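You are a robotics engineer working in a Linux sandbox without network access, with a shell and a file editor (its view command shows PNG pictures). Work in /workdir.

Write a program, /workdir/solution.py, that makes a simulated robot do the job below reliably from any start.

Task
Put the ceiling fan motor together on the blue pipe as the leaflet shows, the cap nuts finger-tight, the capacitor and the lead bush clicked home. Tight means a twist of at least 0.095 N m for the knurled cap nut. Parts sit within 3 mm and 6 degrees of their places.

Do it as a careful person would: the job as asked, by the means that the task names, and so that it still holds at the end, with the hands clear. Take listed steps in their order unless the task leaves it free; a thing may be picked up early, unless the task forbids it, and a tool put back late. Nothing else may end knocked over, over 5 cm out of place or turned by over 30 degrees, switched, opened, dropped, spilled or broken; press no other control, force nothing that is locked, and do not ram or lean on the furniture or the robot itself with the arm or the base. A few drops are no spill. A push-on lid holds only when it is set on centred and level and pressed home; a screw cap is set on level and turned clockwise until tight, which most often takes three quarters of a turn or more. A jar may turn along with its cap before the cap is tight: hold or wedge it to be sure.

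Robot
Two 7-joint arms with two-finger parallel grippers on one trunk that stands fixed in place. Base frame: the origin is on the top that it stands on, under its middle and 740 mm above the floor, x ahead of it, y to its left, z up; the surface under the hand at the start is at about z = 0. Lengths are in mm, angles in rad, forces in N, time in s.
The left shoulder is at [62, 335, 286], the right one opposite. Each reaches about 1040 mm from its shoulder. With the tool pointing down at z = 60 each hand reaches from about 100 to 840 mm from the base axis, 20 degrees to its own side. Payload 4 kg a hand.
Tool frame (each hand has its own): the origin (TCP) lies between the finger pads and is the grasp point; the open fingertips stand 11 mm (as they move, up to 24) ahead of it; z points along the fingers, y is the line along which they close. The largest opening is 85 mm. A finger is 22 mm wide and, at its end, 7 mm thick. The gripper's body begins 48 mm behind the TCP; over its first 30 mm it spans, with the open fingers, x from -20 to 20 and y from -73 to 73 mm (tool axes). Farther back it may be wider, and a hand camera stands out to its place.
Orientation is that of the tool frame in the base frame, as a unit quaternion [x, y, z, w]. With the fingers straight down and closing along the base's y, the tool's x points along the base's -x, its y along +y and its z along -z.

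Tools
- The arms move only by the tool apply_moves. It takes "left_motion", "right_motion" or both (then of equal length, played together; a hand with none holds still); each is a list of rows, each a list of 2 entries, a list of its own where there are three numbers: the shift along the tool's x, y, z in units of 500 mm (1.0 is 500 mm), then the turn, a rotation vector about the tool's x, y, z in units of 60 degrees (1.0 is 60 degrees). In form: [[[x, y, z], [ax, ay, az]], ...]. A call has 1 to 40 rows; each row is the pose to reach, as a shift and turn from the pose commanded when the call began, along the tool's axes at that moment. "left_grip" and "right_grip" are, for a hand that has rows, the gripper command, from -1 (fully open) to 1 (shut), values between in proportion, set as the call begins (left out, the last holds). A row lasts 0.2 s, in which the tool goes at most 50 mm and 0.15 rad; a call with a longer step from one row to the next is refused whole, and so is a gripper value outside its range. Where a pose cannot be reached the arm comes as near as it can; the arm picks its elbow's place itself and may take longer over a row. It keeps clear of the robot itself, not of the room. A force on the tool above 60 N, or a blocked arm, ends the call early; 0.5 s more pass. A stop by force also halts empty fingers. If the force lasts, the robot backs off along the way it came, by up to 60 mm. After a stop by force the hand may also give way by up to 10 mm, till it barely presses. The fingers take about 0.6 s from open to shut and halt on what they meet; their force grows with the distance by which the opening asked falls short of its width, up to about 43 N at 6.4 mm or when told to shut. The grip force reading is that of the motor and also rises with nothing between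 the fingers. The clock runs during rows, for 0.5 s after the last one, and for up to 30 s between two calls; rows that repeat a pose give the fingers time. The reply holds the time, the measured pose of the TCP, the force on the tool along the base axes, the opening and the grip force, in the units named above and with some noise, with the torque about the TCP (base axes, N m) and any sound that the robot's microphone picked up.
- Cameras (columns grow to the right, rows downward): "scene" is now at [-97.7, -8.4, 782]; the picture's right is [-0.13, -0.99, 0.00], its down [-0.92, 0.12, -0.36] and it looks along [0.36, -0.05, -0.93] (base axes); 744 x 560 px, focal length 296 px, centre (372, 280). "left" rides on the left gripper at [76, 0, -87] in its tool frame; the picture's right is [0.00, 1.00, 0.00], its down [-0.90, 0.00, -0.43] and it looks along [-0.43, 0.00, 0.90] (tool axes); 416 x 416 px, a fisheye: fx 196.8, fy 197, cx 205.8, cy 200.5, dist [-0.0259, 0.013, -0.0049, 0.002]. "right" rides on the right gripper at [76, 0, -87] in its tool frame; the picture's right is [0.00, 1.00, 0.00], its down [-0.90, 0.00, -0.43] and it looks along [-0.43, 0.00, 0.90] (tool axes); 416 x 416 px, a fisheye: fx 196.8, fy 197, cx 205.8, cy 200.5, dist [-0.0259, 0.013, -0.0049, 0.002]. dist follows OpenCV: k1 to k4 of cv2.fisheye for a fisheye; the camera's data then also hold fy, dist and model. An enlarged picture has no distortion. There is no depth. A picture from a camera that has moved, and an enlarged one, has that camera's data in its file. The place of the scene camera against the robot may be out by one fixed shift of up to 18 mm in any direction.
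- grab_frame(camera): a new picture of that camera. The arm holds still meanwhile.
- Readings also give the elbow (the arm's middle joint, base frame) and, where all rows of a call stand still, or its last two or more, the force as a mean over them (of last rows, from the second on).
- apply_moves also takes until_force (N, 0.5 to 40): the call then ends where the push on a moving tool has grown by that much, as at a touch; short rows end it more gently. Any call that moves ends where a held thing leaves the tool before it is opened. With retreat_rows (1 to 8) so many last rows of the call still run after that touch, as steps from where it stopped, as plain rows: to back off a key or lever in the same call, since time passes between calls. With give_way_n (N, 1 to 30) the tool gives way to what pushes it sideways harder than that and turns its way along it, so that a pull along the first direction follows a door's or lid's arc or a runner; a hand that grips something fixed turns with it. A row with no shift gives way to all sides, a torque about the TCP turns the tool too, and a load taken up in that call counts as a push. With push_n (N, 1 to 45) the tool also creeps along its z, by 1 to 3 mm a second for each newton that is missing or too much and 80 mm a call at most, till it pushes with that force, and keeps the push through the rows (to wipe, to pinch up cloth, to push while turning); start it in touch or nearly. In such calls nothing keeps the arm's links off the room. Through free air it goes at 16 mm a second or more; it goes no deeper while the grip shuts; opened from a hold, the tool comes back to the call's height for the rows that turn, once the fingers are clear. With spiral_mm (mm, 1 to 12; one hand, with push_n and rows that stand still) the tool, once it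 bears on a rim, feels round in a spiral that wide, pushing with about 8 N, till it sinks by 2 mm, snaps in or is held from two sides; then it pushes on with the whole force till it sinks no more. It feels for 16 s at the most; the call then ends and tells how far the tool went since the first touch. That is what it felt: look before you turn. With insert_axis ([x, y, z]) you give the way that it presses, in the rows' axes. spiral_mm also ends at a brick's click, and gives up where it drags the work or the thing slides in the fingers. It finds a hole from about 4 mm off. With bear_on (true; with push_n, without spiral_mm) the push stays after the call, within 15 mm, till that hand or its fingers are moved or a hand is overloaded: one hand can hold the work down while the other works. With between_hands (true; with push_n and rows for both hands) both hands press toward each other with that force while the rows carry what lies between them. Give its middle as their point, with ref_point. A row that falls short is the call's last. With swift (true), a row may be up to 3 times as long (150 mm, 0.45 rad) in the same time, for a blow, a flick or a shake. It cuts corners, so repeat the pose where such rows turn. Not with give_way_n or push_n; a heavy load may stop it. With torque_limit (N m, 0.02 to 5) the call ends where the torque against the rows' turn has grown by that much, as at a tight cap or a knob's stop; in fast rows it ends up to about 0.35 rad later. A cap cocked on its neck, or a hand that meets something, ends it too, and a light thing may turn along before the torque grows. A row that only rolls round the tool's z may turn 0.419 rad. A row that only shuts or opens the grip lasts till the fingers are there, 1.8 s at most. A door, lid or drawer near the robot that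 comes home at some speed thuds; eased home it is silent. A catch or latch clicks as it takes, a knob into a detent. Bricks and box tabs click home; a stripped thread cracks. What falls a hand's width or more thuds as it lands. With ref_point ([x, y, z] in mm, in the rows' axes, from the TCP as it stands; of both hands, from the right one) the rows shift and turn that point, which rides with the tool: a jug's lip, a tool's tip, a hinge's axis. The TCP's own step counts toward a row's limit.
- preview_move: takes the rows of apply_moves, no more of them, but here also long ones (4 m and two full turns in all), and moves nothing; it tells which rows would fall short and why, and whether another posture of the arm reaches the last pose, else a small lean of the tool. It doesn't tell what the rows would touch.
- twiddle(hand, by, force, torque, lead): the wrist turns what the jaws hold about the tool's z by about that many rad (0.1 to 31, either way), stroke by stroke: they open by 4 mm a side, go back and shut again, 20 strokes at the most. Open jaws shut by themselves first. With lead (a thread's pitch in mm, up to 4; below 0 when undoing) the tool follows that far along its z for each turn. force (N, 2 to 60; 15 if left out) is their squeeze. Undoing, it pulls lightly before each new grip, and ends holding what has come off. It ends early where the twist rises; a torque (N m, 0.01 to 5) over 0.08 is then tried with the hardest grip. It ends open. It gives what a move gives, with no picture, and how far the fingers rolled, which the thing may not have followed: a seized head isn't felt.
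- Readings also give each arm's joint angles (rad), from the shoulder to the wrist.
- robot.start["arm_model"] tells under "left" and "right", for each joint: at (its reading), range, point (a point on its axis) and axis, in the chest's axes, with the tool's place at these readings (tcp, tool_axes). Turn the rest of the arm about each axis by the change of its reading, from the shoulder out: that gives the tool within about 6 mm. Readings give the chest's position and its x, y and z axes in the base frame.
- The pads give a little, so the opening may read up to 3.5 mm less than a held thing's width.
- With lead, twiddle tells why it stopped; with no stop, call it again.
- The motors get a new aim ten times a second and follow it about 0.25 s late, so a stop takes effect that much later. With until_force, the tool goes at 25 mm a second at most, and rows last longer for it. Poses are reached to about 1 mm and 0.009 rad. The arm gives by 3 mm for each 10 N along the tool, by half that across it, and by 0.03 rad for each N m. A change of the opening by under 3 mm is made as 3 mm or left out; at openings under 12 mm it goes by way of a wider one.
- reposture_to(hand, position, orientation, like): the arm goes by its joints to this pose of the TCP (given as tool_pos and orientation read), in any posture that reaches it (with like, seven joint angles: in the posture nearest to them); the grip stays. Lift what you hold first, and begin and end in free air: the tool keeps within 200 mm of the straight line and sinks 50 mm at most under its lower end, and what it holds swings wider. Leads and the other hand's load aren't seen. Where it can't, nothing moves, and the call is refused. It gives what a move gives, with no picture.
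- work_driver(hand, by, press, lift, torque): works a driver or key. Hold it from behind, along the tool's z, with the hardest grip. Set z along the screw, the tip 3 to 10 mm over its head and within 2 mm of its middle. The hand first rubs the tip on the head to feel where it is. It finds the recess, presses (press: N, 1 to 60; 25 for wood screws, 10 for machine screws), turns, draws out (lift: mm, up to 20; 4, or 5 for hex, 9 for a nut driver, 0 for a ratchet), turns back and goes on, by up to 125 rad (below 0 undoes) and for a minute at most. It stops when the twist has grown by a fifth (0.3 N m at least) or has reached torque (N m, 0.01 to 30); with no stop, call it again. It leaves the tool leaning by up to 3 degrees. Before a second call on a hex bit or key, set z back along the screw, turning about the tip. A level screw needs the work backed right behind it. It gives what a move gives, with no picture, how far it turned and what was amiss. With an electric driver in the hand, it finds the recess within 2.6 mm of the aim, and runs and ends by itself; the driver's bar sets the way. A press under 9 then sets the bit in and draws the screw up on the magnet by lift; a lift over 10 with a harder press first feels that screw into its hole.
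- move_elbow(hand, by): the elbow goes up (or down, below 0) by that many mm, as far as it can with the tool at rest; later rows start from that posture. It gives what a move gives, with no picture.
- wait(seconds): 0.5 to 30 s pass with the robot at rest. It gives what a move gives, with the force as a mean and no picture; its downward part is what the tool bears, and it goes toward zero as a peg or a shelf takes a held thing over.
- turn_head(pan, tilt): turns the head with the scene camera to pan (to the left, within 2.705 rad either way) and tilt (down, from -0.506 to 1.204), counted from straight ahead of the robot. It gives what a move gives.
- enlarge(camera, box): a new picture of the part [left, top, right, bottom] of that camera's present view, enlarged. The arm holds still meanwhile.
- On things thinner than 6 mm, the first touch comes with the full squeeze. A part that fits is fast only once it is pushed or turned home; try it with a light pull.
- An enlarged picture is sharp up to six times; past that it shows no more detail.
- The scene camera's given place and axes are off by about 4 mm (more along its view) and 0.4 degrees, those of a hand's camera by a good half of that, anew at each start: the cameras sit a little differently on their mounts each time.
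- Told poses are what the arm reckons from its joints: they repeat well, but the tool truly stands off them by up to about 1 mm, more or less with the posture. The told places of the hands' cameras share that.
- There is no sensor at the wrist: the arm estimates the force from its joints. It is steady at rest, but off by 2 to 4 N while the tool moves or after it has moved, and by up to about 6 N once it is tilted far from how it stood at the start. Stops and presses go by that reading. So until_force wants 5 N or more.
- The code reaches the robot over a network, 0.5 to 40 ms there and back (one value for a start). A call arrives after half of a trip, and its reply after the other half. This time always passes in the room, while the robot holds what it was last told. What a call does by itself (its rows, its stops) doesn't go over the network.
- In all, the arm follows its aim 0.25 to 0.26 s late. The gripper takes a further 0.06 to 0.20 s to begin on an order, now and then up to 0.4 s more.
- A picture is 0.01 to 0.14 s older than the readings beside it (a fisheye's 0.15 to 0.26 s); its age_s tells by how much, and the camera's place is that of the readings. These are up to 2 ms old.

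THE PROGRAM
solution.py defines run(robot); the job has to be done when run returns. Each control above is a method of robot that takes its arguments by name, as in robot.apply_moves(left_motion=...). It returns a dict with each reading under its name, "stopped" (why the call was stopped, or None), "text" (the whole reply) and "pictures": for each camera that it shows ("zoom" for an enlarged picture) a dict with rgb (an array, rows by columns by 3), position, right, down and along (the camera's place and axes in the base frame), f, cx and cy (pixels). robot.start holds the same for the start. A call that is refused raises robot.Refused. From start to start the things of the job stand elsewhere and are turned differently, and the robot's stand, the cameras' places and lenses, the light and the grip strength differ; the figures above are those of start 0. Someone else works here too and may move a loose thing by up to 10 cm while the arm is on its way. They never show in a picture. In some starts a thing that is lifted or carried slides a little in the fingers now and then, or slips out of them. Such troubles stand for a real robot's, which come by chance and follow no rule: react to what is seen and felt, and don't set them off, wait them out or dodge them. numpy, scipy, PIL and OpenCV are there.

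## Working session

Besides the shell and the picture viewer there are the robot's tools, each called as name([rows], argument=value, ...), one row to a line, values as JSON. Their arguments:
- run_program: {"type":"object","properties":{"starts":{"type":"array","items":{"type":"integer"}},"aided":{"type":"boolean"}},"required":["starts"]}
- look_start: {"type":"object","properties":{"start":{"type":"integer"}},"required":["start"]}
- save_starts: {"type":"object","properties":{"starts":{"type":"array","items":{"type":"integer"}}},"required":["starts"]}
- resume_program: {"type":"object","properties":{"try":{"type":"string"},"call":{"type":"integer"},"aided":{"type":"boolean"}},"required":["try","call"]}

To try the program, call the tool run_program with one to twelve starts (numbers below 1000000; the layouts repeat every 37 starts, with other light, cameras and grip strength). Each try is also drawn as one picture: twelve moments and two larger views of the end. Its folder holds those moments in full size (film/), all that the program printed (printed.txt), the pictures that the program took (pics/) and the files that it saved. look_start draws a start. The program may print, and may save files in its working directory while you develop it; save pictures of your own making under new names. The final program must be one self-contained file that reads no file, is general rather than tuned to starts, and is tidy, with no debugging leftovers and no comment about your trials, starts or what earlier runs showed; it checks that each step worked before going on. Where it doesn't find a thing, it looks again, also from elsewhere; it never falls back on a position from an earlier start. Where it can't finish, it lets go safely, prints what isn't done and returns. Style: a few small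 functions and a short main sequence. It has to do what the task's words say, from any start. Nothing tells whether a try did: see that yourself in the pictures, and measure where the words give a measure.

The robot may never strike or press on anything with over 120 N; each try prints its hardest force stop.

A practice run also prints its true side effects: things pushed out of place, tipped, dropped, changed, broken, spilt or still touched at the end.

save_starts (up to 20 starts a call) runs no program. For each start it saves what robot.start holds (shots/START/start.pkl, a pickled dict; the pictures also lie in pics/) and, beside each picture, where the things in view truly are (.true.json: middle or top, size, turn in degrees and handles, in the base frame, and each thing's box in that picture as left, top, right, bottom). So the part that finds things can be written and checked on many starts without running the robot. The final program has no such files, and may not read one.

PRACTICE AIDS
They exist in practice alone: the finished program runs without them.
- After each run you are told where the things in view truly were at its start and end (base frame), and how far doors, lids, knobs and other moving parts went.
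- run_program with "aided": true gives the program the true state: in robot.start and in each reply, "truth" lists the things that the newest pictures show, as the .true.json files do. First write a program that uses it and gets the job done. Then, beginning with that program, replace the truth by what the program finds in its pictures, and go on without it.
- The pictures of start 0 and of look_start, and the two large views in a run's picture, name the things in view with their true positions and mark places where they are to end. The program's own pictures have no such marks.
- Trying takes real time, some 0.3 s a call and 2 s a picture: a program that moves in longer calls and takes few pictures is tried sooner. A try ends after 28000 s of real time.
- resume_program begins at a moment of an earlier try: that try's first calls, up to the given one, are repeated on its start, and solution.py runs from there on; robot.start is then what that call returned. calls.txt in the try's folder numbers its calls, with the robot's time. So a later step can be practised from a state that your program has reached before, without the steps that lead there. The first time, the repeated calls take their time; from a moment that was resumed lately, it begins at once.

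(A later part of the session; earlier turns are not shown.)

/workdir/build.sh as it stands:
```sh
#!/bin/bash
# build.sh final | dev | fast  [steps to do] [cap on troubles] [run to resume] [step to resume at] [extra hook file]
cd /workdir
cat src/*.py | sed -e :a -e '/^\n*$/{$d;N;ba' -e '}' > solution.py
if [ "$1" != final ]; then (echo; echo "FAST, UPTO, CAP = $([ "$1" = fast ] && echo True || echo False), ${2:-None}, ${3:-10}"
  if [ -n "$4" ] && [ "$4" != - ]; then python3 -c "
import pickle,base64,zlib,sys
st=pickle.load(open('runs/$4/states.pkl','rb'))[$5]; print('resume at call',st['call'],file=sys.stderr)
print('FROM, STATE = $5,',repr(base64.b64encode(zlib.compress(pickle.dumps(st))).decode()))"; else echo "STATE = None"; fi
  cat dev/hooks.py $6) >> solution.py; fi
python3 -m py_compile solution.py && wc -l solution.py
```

```bash
cd /workdir; sed -n 1,320p src/g_shop*
```

```text
# ---------------------------------------------------------------- getting about

def porch(arm):
    return shift(330, 330 * arm.left, 340) @ pointing(0)


def leg_cost(bench, arm, start, end):
    """What speaks against going by the joints from one pose to the next: little room, or a wide swing."""
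    a, b = arm.joints_for(start), arm.joints_for(end)
    if a is None or b is None:
        return 1e4
    passed = [arm.pose_for(a + (b - a) * t) for t in np.linspace(0, 1, 25)]
    balls = np.vstack([hand_balls(passed, arm.gap)] + ([load_balls(passed, arm.load)] if arm.load else []))
    room = min(bench.room(balls, bench.loose).min(), (balls[:, 2] - balls[:, 3]).min() - 40)
    track, line = np.array([at(pose) for pose in passed]), np.linspace(at(start), at(end), 25)
    swing = max(length(track[:, None] - line).min(1).max() - 190, line[:, 2].min() - track[:, 2].min() - 45)
    return 10 * max(0, 20 - room) + max(0, swing)


def routes(bench, arm, pose):
    """Ways from where the hand is to a pose, each a list of poses, the best first."""
    middle = shift(330, 120 * arm.left, 340) @ pointing(-.66 * arm.left)
    above, ahead = [shift(z=90) @ arm.pose, shift(z=90) @ pose], [arm.swung(arm.pose, 0), arm.swung(pose, 0)]
    ways = [[], above[:1], above[1:], [middle], [porch(arm)], ahead[:1], ahead[1:], above, [above[0], middle, above[1]],
            [ahead[0], middle], [middle, ahead[1]]]
    while ways:
        best = cheapest([(rank, rank) for rank in range(len(ways))], lambda rank, _: sum(
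            leg_cost(bench, arm, a, b) for a, b in zip([arm.pose, *ways[rank]], [*ways[rank], pose])))
        yield ways.pop(best) + [pose]


def go(bench, arm, pose):
    """Takes a hand to a pose in free air, by a way round where the direct one is tight or refused."""
    if alike(arm.pose, pose, 40, .2):
        return arm.move(pose)
    withdraw(arm, [])
    for route in islice(routes(bench, arm, pose), 4):
        with suppress(NoWay):
            for point in route:
                arm.jump(point)
            return
    raise Failed('the arm finds no way there')


def withdraw(arm, poses):
    """Backs out through these poses and up to travelling height, also where a move ends early."""
    for pose in poses + [None]:
        for _ in range(2):
            goal = lifted(arm.pose, arm.load) if pose is None else pose
            if not alike(arm.pose, goal, 6, .06):
                arm.glide(goal)


def park(bench, arm):
    """Takes a hand up, out of the way of the other one and of the head's view."""
    if not arm.parked:
        go(bench, arm, porch(arm)) if bench else arm.jump(porch(arm))
        arm.jump(shift(550, 330 * arm.left, 620) @ pointing(0, 1.3))
        arm.parked = True


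def viewpoint(bench, arms, points, eyes):
    """An arm and a pose that aim its camera at the first point and show the others, away from these places if it can."""
    options = []
    for arm, yaw, lean in product(arms, FULL_TURN[::2], (0, -.35, .245, .7)):
        tool = shift(z=CLEAR + 25) @ pointing(yaw, lean)
        eye, sight = arm.camera(tool)['position'], tool[:3, :3] @ (-.15, 0, 1)
        pose = shift(*(points[0] - eye - sight * (points[0, 2] - eye[2]) / sight[2])) @ tool
        nearness = sum(length(arm.camera(pose)['position'] - used) < 110 for used in eyes)
        options.append((6 * lean ** 2 + 10 * nearness, (arm, pose)))

    def further_cost(option, limit):
        arm, pose = option
        cost, eye = path_cost(bench, arm, [pose], OPEN, bench.loose), arm.camera(pose)['position']
        return cost + (cost < limit and 16 * np.mean([bench.hidden(eye, point, bench.loose) for point in points]))

    return cheapest(options, further_cost)


def round_about(point, radius):
    return point + raised(np.vstack([(0, 0), ring(radius, count=6)]), 0)


# ---------------------------------------------------------------- measuring and fitting one part

def check_hold(arm):
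    """Looks how the load sits in the fingers, since it may have slid; only what shows across the line of sight counts."""
    kind, held = arm.load.kind, arm.pose @ arm.load.pose
    sunk = [shift(z=-depth) @ held for depth in np.arange(0, min(25, kind.height - kind.grip), 3)]
    view = arm.look(np.vstack([outline(arm.camera(arm.pose), pose, kind.edges)[0] for pose in sunk]))
    pivot = shift(*carry(held, (kind.grip + 5) * UP) - at(arm.pose)) @ arm.pose
    points = np.vstack([outline(view, held, kind.edges)[0], at(held)])

    def measure(pose, spread=(.7, .2, .3, .005, .015, .02), reach=2.5):
        def slid(x):
            return pivot @ shift(*x[:3]) @ turn(*x[3:5]) @ inv(pivot) @ pose @ turn(z=x[5])

        x, quality = fit(lambda x: [(view, slid(x), kind.edges)], spread, reach)
        moved = np.cross(carry(slid(x) @ inv(held), points) - points, unit(points - view['position']))
        return quality, length(moved).max(), slid(x)

    quality, moved, pose = measure(held)
    if quality < .6 or moved > 1.5:
        sunk = [turned_to_studs([view], pose, -RED, 2) if arm.load.name == 'cover' else pose for pose in sunk[1:]]
        others = [measure(held, (1.2, .3, 4, .005, .08, .08), 6), *map(measure, sunk)]
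        quality, moved, pose = max((quality + .1 * (moved < 1.5), moved, pose), *others, key=lambda result: result[0])
    if quality > .25 and moved > .8:
        arm.load.pose = inv(arm.pose) @ pose


def misplacement(bench, arm, step):
    """How the step's guide has moved from its place, by a close look."""
    edges, height = step.guide
    expected = bench.site @ shift(z=height)
    found, quality = sought(arm.look_at(expected, edges), expected, edges, (1.5, 1.5, .2, 0, 0, .03), 3, .5)
    return found @ inv(expected) if quality > .25 else np.eye(4)


def lower(arm, step, seat):
    """Lowers the load to its seat, and feels round for the way in if it comes to rest too high."""
    def tool(foot):
        return at_height(seat, foot) @ inv(arm.load.pose)

    arm.heard_snap, highest = False, step.held + step.slack
    arm.move(tool(step.entry + 25))
    arm.move(tool(step.entry + 4))
    arm.feel(tool(step.held - 2.5))
    if arm.foot() > highest:
        check_hold(arm)
    for _ in range(2):
        if arm.foot() > highest and step.finish != 'screw':
            arm.spiral()
            if arm.foot() > step.held:
                arm.feel(shift(z=step.held - 2.5 - arm.foot()) @ arm.pose)
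    if arm.foot() > highest or not arm.holds(arm.load.kind):
        raise Failed('it did not go down into its place')


def click(arm, step):
    """Presses the load home."""
    for force in 12, 20, 30:
        if not arm.heard_snap:
            arm.feel(shift(z=-16) @ arm.pose, force, 1)
    if not arm.heard_snap and arm.foot() > step.home + .8:
        raise Failed('it did not click')


def turn_back(arm, step, site):
    """Brings a load back to its bearing if it has dragged the housing or the clip round."""
    for _ in range(3):
        x, y, _ = at(inv(site) @ arm.pose @ arm.load.pose)
        angle = np.angle(complex(x, y) / complex(*step.xy))
        if abs(angle) > .025:
            arm.move(site @ turn(z=-angle) @ inv(site) @ arm.pose)


def start_thread(arm):
    """Turns a nut on a little under a light push, and tries it with a light pull."""
    arm.call('apply_moves', push_n=6, **arm.rows([arm.pose @ turn(z=.35 * k) for k in (1, 2)]))
    height = arm.foot()
    arm.feel(shift(z=7) @ arm.pose, 8, 1)
    if arm.foot() > height + 2:
        raise Failed('the thread did not take')


def screw(arm, step):
    """Runs a nut down until it is tight; takes it off again if it binds at once or never."""
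    for count in range(1, 6):
        stopped = arm.call('twiddle', hand=arm.side, by=25, force=15, torque=.15, lead=.8)
        if stopped:
            break
        arm.feel(shift(z=max(step.home + 1.5, step.held - 2.7 * count) - arm.foot()) @ arm.pose)
    if stopped and 'torque' in stopped and count > 1:
        return
    for _ in range(4):
        if arm.gap > 5 and arm.foot() < step.entry + 6:
            arm.call('twiddle', hand=arm.side, by=-25, force=30, lead=-.8)
            arm.grip(0)
            arm.feel(shift(z=step.entry + 8 - arm.foot()) @ arm.pose)
    raise Failed('it did not run down tight')


def is_seated(arm, thing):
    edges = thing.kind.edges
    view = arm.look_at(thing.pose, edges)
    for xy in np.vstack([(0, 0), ring(2, count=4)]):
        found, quality = refine([view], shift(*xy) @ thing.pose, edges, (1, 1, 1.5, 0, 0, .03))
        if quality > (.5 if thing.name == 'washer' else .3) and alike(found, thing.pose, 3, .09):
            return True
    return False


# ---------------------------------------------------------------- the fitter

class Fitter:
    def __init__(self, robot):
        self.robot, self.arms = robot, [Arm(robot, 'left'), Arm(robot, 'right')]
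        self.head_error, self.bench = np.zeros(3), None
        self.tried = []     # the arms and tool poses that were used in vain in this step
        self.eyes = []      # where the hand cameras have looked from in this step
        self.chances = 0    # how often the part may still be offered to its seat as it is held

    def holder(self):
        return next((arm for arm in self.arms if arm.load), None)

    def at_work(self):
        """The arm that is not parked."""
        return self.arms[self.arms[0].parked]

    def doubt(self, arm, pose):
        return sum(20 * alike(pose, tried, 50, .6) + 10 * (apart(pose, tried) < 120) for used, tried in self.tried if used is arm)

    def travel(self, arm, pose):
        for other in self.arms:
            if other is not arm:
                park(self.bench, other)
        if arm.parked:
            arm.jump(porch(arm))
        go(self.bench, arm, pose)

    # ------------------------------------------------------------ finding things

    def head_view(self, points):
        pixels = project(self.head, points)
        box = np.clip([pixels.min(0), pixels.max(0)], 0, self.head['rgb'].shape[1::-1]).ravel()
        view = self.robot.enlarge(camera='scene', box=box.tolist())['pictures']['zoom']
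        return dict(view, position=view['position'] + self.head_error)

    def table_plan(self):
        for arm in self.arms:
            park(self.bench, arm)
        self.robot.turn_head(pan=0, tilt=1.204)
        self.head = self.robot.grab_frame(camera='scene')['pictures']['scene']
        tiles = [self.head_view(raised(middle + patch((-265, 265), (-255, 255)), 0))
                 for middle in patch((110, 620), (-440, 40, 520))]
        return Plan(tiles + [dict(self.head, position=self.head['position'] + self.head_error)], (-200, -750), (1000, 800))

    def survey(self):
        self.bench.start_over(self.table_plan())

    def prepare(self):
        """Finds the housing, learns from it how the three cameras sit, and then finds the parts."""
        self.bench = Bench(self.table_plan())
        housing = self.bench.housing
        view = self.head_view(carry(housing.pose, raised(ring(100), housing.kind.level)))
        from_head = refine([view], housing.pose, housing.kind.edges, (6, 6, 12, 0, 0, 0), 4)[0]
        for arm in self.arms:
            self.calibrate(arm)
        self.head_error += at(self.bench.housing.pose) - at(from_head)
        self.survey()

    def calibrate(self, arm):
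        """Looks at the empty housing from four sides: that gives its place and the error of the hand's camera."""
        pose, kind, views = self.bench.housing.pose, KINDS['housing'], []
        away = at(pose) - arm.shoulder
        for twist, back, height in (-2.36, 0, 215), (-.79, 70, 200), (.79, 0, 135), (2.36, 0, 215):
            tool = shift(*at(pose)[:2], height) @ pointing(np.arctan2(away[1], away[0]) + twist) @ shift(x=-back)
            if arm.joints_for(tool) is not None:
                self.travel(arm, tool)
                views.append(arm.look(carry(pose, raised(ring(90 if views else 120), kind.level))))
            if len(views) == 1:
                for _, found in Plan(views, at(pose)[:2] - 200, at(pose)[:2] + 200).find(HOUSING_ON_PIPE)[:1]:
                    pose = at_height(found, ON_PIPE) @ turn(z=heading(pose))
        if len(views) > 2:
            x, quality = fit(lambda x: [(corrected(view, x[:6]), shift(*x[6:]) @ pose, kind.edges) for view in views],
                             (2, 2, 2, .004, .004, .004, 4, 4), 14)
            if quality < .5:
                raise Failed('the housing does not look as it should')
            arm.lens_error += x[:6]
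            views = [corrected(view, x[:6]) for view in views]
            pose = turned_to_studs(views, shift(*x[6:]) @ pose, STEEL, 59)
            self.bench.set_site(refine(views, pose, STUD_ENDS, (0, 0, 0, 0, 0, .02), 2)[0])

    def vantage(self, points, arms=()):
        """Takes a hand, one of these if it can, to a new place from which most of the points are seen."""
        choice = viewpoint(self.bench, arms, points, self.eyes) or viewpoint(self.bench, self.arms, points, self.eyes)
        if not choice:
            raise Failed('there is no place to look from')
        arm, pose = choice
        self.eyes.append(arm.camera(pose)['position'])
        self.travel(arm, pose)
        arm.grip(OPEN)
        return arm

    def look_into(self, points, arms=()):
        """Takes in what lies round the first of these points."""
        xy = points[0, :2]
        try:
            view = self.vantage(points, arms).look(raised(xy + ring(125), points[0, 2] / 2))
        except Failed as trouble:
            return print(f'looking: {trouble}')
        self.bench.update(Plan([view], xy - 190, xy + 190))
        self.bench.mark_seen(view['position'], xy)

    def search(self, names):
        """Looks into the places that no camera has seen, until parts of all these names are known."""
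        for _ in range(12):
            if self.bench.lacks(names) and len(self.bench.unseen):
                places = self.bench.hiding_place()
                self.bench.unseen = self.bench.unseen[length(self.bench.unseen - places[0]) > 20]
                self.look_into(raised(places, 5))

    def study(self, thing):
        """Finds what a plan does not show: how a big or a fallen part leans, and where it has its studs or holes."""
        kind, fallen = thing.kind, thing.name in self.bench.upset - {'capacitor', 'stator'}
        count = 3 if fallen else {'cover': 1, 'housing': 2, 'leaning stator': 2}.get(thing.name, 0)
        top, views = carry(thing.pose, kind.height * UP), []
        for _ in range(count):
            arm = self.vantage(round_about(top, 10), [self.at_work()]) if views else self.at_work()
            views.append(arm.look(np.vstack([round_about(at(thing.pose), 1.3 * kind.radius + 10), round_about(top, kind.radius)])))
        if fallen:
            thing.pose = tumbled(views, thing)
            if kind.mouth and thing.pose[2, 2] > .8 and clearness(views, thing.pose[None], [kind.mouth], .8)[0] < .2:
                thing.name = 'upturned ' + thing.name
        if thing.name == 'cover':
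            pose = refine(views, thing.pose, kind.edges[:1], (3, 3, fallen, .02 * fallen, .02 * fallen, 0), 5)[0]
            thing.pose = turned_to_studs(views, pose, -RED, 2)
        if thing.name == 'housing':
            thing.pose = turned_to_studs(views, refine(views, thing.pose, kind.edges, (6, 6, 6, .1, .1, 0), 8)[0], STEEL, 59)
        if thing.name == 'leaning stator':
```

```bash
cd /workdir; sed -n 321,620p src/g_shop*
```

```text
            thing.name = 'stator'
            thing.pose = refine(views, tilted_stator(views, thing.pose), thing.kind.edges, (2, 2, 2, .03, .03, 0), 4)[0]

    # ------------------------------------------------------------ planning

    def plan_fit(self, arm, load, step):
        """The seat, turned as suits the arm best, or None if the load cannot be fitted as it is held."""
        if step.aside or load.name != step.name or -load.pose[2, 2] < np.cos(load.kind.lean):
            return None
        seats = [step.seat(self.bench.site, yaw) for yaw in step.yaws]
        options = [(self.doubt(arm, seat @ inv(load.pose)), seat) for seat in seats]
        return cheapest(options, lambda seat, _: path_cost(
            self.bench, arm, way_to_fit(seat, step, load), load.kind.width + SPARE, self.bench.loose))

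    def plan_rest(self, arm, load):
        """The tool pose that stands the load on a free place where both hands can take it again, or None."""
        bench, gap, release = self.bench, load.kind.width + SPARE, letting_go(load)
        _, part, grip, _ = min(ways_to_hold(Thing(load.name, release @ load.pose)), key=lambda way: way[0])

        def further_cost(place, limit):
            cost = path_cost(bench, arm, [place @ release, lifted(place @ release, load)], gap, bench.loose)
            if cost > limit:
                return cost
            again = [path_cost(bench, other, [place @ part.pose @ grip, lifted(place @ part.pose @ grip)], gap, bench.loose)
                     for other in self.arms]
            return cost + min(*again, 40) + min(max(again), 20) / 4

        yaws = [heading(bench.site)] if load.name == 'housing' else FULL_TURN[::2]
        places = [(cost, shift(*xy) @ turn(z=yaw)) for cost, xy in bench.free_spots(load.kind.radius) for yaw in yaws]
        place = cheapest([(cost + self.doubt(arm, place @ release), place) for cost, place in places], further_cost)
        return None if place is None else place @ release

    def parts_for(self, step):
        """The parts that the step can use, but for those that were often tried in vain."""
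        return [thing for thing in self.bench.loose
                if step.takes(thing) and sum(apart(thing.pose, tried) < 30 for _, tried in self.tried) < 5]

    def plan_grasp(self, step):
        """The best way to take a part for this step, or None."""
        def further_cost(grasp, limit):
            arm, others, path = grasp.arm, self.bench.others(grasp.thing), way_to_pick(grasp)
            cost = path_cost(self.bench, arm, path, grasp.gap, others)
            if cost < limit:
                eye = arm.camera(path[1])['position']
                cost += min(30, crowding(self.bench, load_balls(between(path)[1:], grasp.load), others))
                cost += 3 * sum(self.bench.hidden(eye, point, others) for point in grasp.thing.rims()[:12:3])
            return cost + 12 * (cost < limit and (not grasp.firm or self.plan_fit(arm, grasp.load, step) is None))

        return cheapest([(cost + 20 * (1 - thing.score) + self.doubt(arm, part.pose @ grip), Grasp(arm, thing, part, grip, firm))
                         for thing in self.parts_for(step) for cost, part, grip, firm in ways_to_hold(thing)
                         for arm in self.arms], further_cost)

    def sight(self, step):
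        """Finds a part for the step, looks at it and its neighbours from above and plans the grasp."""
        looked, studied = None, []
        for _ in range(10):
            grasp = self.plan_grasp(step)
            thing = grasp.thing if grasp else next((thing for thing in self.parts_for(step) if thing not in studied), None)
            if thing in studied:
                return grasp
            if not thing:
                break
            if looked is not None and apart(thing.pose, looked) < 60:
                self.study(thing)
                studied.append(thing)
            else:
                looked, top = thing.pose, at(thing.pose) + (thing.kind.height + 3) * UP
                self.look_into(round_about(top, thing.kind.radius), [grasp.arm] if grasp else ())
        raise Missing(f'no {step.name} was found where it can be taken')

    # ------------------------------------------------------------ handling

    def pick(self, step):
        grasp = self.sight(step)
        arm, part, kind, path = grasp.arm, grasp.part, grasp.part.kind, way_to_pick(grasp)
        self.tried.append((arm, grasp.pose))
        grasp.thing.score = 0
        self.travel(arm, path[2])
        if not arm.can_follow(path[1::-1]):
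            raise Failed('the arm cannot get there')
        arm.grip(grasp.gap)
        try:
            arm.move(path[1])
            pose = locate(arm.look_at(part.pose, kind.edges), part) if kind.edges else part.pose
            if pose is None:
                raise Failed('it is not there as expected')
            part.pose = pose
            arm.move(grasp.pose @ shift(z=-50))
            arm.feel(grasp.pose, 8, 4)
            if not alike(arm.pose, grasp.pose, 2.5, .03):
                raise Failed('the fingers met something')
            if grasp.flush:
                arm.feel(shift(z=-3.5) @ grasp.pose, 6, 1)
            arm.grip(0)
            if not arm.holds(kind):
                arm.grip(grasp.gap)
                raise Failed('the fingers did not get it')
            self.take_over(grasp)
        finally:
            withdraw(arm, [arm.pose @ shift(z=-60)] if arm.load else path[1:2])
        if not arm.holds(kind):
            raise Failed('it slipped out')

    def take_over(self, grasp):
        """Notes the part as held, centred by the closing pads, and the place under it as not yet seen."""
        pose = inv(grasp.arm.pose) @ grasp.part.pose
        grasp.arm.load = Thing(grasp.part.name, shift(y=-(inv(grasp.arm.pose) @ grasp.pose)[1, 3]) @ pose)
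        self.bench.loose.remove(grasp.thing)
        if grasp.thing.kind.radius > 50:
            self.bench.unseen = np.vstack([self.bench.unseen, at(grasp.thing.pose)[:2] + patch(*[range(-40, 41, 10)] * 2)])
        self.tried.pop()
        self.chances = 3 * grasp.firm

    def set_down(self, arm):
        load, pose = arm.load, self.plan_rest(arm, arm.load)
        if pose is None:
            raise Failed('there is no place to set it down')
        self.tried.append((arm, pose))
        self.travel(arm, lifted(pose, load))
        if not arm.can_follow([pose]):
            raise Failed('the arm cannot get there')
        try:
            highest = (pose @ load.pose)[2, 3] + 6
            arm.move(shift(z=30) @ pose)
            arm.feel(shift(z=-5) @ pose, 6)
            if arm.foot() > highest and load.kind.edges:
                check_hold(arm)
            if arm.foot() > highest or not arm.holds(load.kind):
                raise Failed('it did not get down to the table')
            standing = arm.pose @ load.pose
            arm.grip(load.kind.width + SPARE + 6)
            arm.load = None
            self.bench.loose.append(Thing(load.name, shift(*at(standing)[:2]) @ turn(z=heading(standing))))
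            self.tried.pop()
        finally:
            withdraw(arm, [])

    def put(self, arm, step, seat):
        path, felt = way_to_fit(seat, step, arm.load), False
        self.tried.append((arm, seat @ inv(arm.load.pose)))
        self.chances -= 1
        self.travel(arm, path[3])
        try:
            arm.move(path[2])
            check_hold(arm)
            moved = misplacement(self.bench, arm, step)
            seat, site = moved @ seat, shift(*at(moved @ self.bench.site) - at(self.bench.site)) @ self.bench.site
            lower(arm, step, seat)
            if step.finish == 'click':
                click(arm, step)
            if step.finish == 'screw':
                start_thread(arm)
                self.chances = 0
                screw(arm, step)
            elif any(step.xy):
                turn_back(arm, step, site)
                seat = shift(*(at(arm.pose @ arm.load.pose) - at(seat))[:2]) @ seat
            arm.grip(arm.load.kind.width + SPARE)
            arm.load, felt = None, step.name != 'washer'
            withdraw(arm, [shift(z=50) @ arm.pose])
        except Failed:
            if step.finish or not arm.lost_load():
                raise
            print(f'{step.name}: it slipped out over its place')
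        finally:
            withdraw(arm, [])
        self.confirm(arm, Thing(step.name, seat), felt)

    def confirm(self, arm, fitted, felt):
        """Looks whether the part sits in its place; one that was felt to go home is doubted only if it turns up elsewhere."""
        for _ in range(3):
            if is_seated(arm, fitted):
                return self.bench.fixed.append(fitted)
            self.eyes.append(arm.camera(arm.pose)['position'])
            arm = self.vantage(round_about(carry(fitted.pose, (fitted.kind.level + 8) * UP), 10), [arm])
        known = self.bench.count(fitted.name)
        if not felt:
            self.bench.upset.add(fitted.name)
        self.survey()
        if not felt or self.bench.count(fitted.name) > known:
            raise Failed('it is not to be seen in its place')
        print(f'{fitted.name}: it was felt to go home, but the pictures do not bear that out')
        self.bench.fixed.append(fitted)

    def recover(self, name):
        """Allows for a part of this name having fallen, and looks for it if it has left the fingers."""
        self.bench.upset.add(name)
        if self.holder() and self.holder().lost_load():
            self.survey()

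    # ------------------------------------------------------------ the job

    def handle(self, step):
        """Takes a part for the step and fits it, setting it down for a better grip where that is needed."""
        self.tried = []
        for _ in range(16):
            arm = self.holder()
            try:
                if not arm:
                    self.pick(step)
                elif self.chances and (seat := self.plan_fit(arm, arm.load, step)) is not None:
                    return self.put(arm, step, seat)
                elif step.aside:
                    return self.set_down(arm)
                else:
                    self.set_down(arm)
            except Missing:
                raise
            except Failed as trouble:
                print(f'{step.name}: {trouble}')
                self.recover(step.name)
        raise Failed(f'the {step.name} could not be put in its place')

    def put_aside(self, thing):
        with suppress(Missing):
            self.handle(Step(thing.part, aside=thing))

    def install(self, step):
        """Carries out a step; where its part cannot be had, looks anew, searches, and clears away what may be in the way."""
        cleared, self.eyes = [], []
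        for attempt in range(6):
            with suppress(Missing):
                return self.handle(step)
            if attempt % 2:
                if step.name in self.bench.upset:
                    self.look_into(round_about(at(self.bench.site) + 85 * UP, 60))
                self.search([step.name] * (1 + (attempt > 1) * self.bench.count(step.name)))
                continue
            for thing in [t for t in self.bench.in_the_way(step.name) if attempt and t.part not in cleared][:1]:
                cleared.append(thing.part)
                self.put_aside(thing)
            self.survey()
        self.handle(step)

    def take_stock(self):
        """Makes sure of the small parts before the housing is filled, since some may lie in the pipe under it."""
        self.search(SMALL_PARTS)
        if self.bench.lacks(SMALL_PARTS):
            self.empty_pipe()

    def empty_pipe(self):
        """Lifts the housing off, takes out what lies in the pipe and puts the housing back."""
        bench = self.bench
        bench.loose.append(replace(bench.fixed.pop()))
        self.put_aside(bench.housing)
        for _ in range(6):
            self.look_into(round_about(at(bench.site) + 5 * UP, 53))
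            inside = [thing for thing in bench.loose if thing.kind.width and apart(thing.pose, bench.site) < 60]
            if inside:
                self.put_aside(inside[0])
            elif not bench.lacks(SMALL_PARTS):
                break
        self.put_back_housing()

    def put_back_housing(self):
        """Sets the housing on the pipe, and does it again if it has come down turned."""
        bench, site = self.bench, self.bench.site
        for left in 2, 1, 0:
            self.install(HOUSING)
            self.calibrate(self.at_work())
            if not left or alike(bench.site, site, 5, .08):
                return
            bench.loose.append(bench.housing)
            bench.set_site(site)
            bench.fixed.pop()

    def stand_clear(self):
        """Sets down what is still held and takes both hands away."""
        for arm, _ in product(self.arms, range(3)):
            try:
                if arm.load:
                    self.set_down(arm)
                park(self.bench, arm)
            except Failed as trouble:
                print(f'{arm.side} hand: {trouble}')
                if arm.load:
                    arm.lost_load()


def run(robot):
    fitter, steps = Fitter(robot), list(STEPS)
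    try:
        try:
            fitter.prepare()
        except Failed as trouble:
            print(f'Looking again, since {trouble}')
            fitter.prepare()
        fitter.take_stock()
        while steps:
            fitter.install(steps[0])
            steps.pop(0)
    except Failed as trouble:
        print(f'Stopped, since {trouble}. Not fitted:', ', '.join(step.name for step in steps))
    fitter.stand_clear()
```

```bash
cd /workdir; ./build.sh dev None 25; rm -rf /tmp/src_028; cp -r src /tmp/src_028
```

```text
1793 solution.py
```

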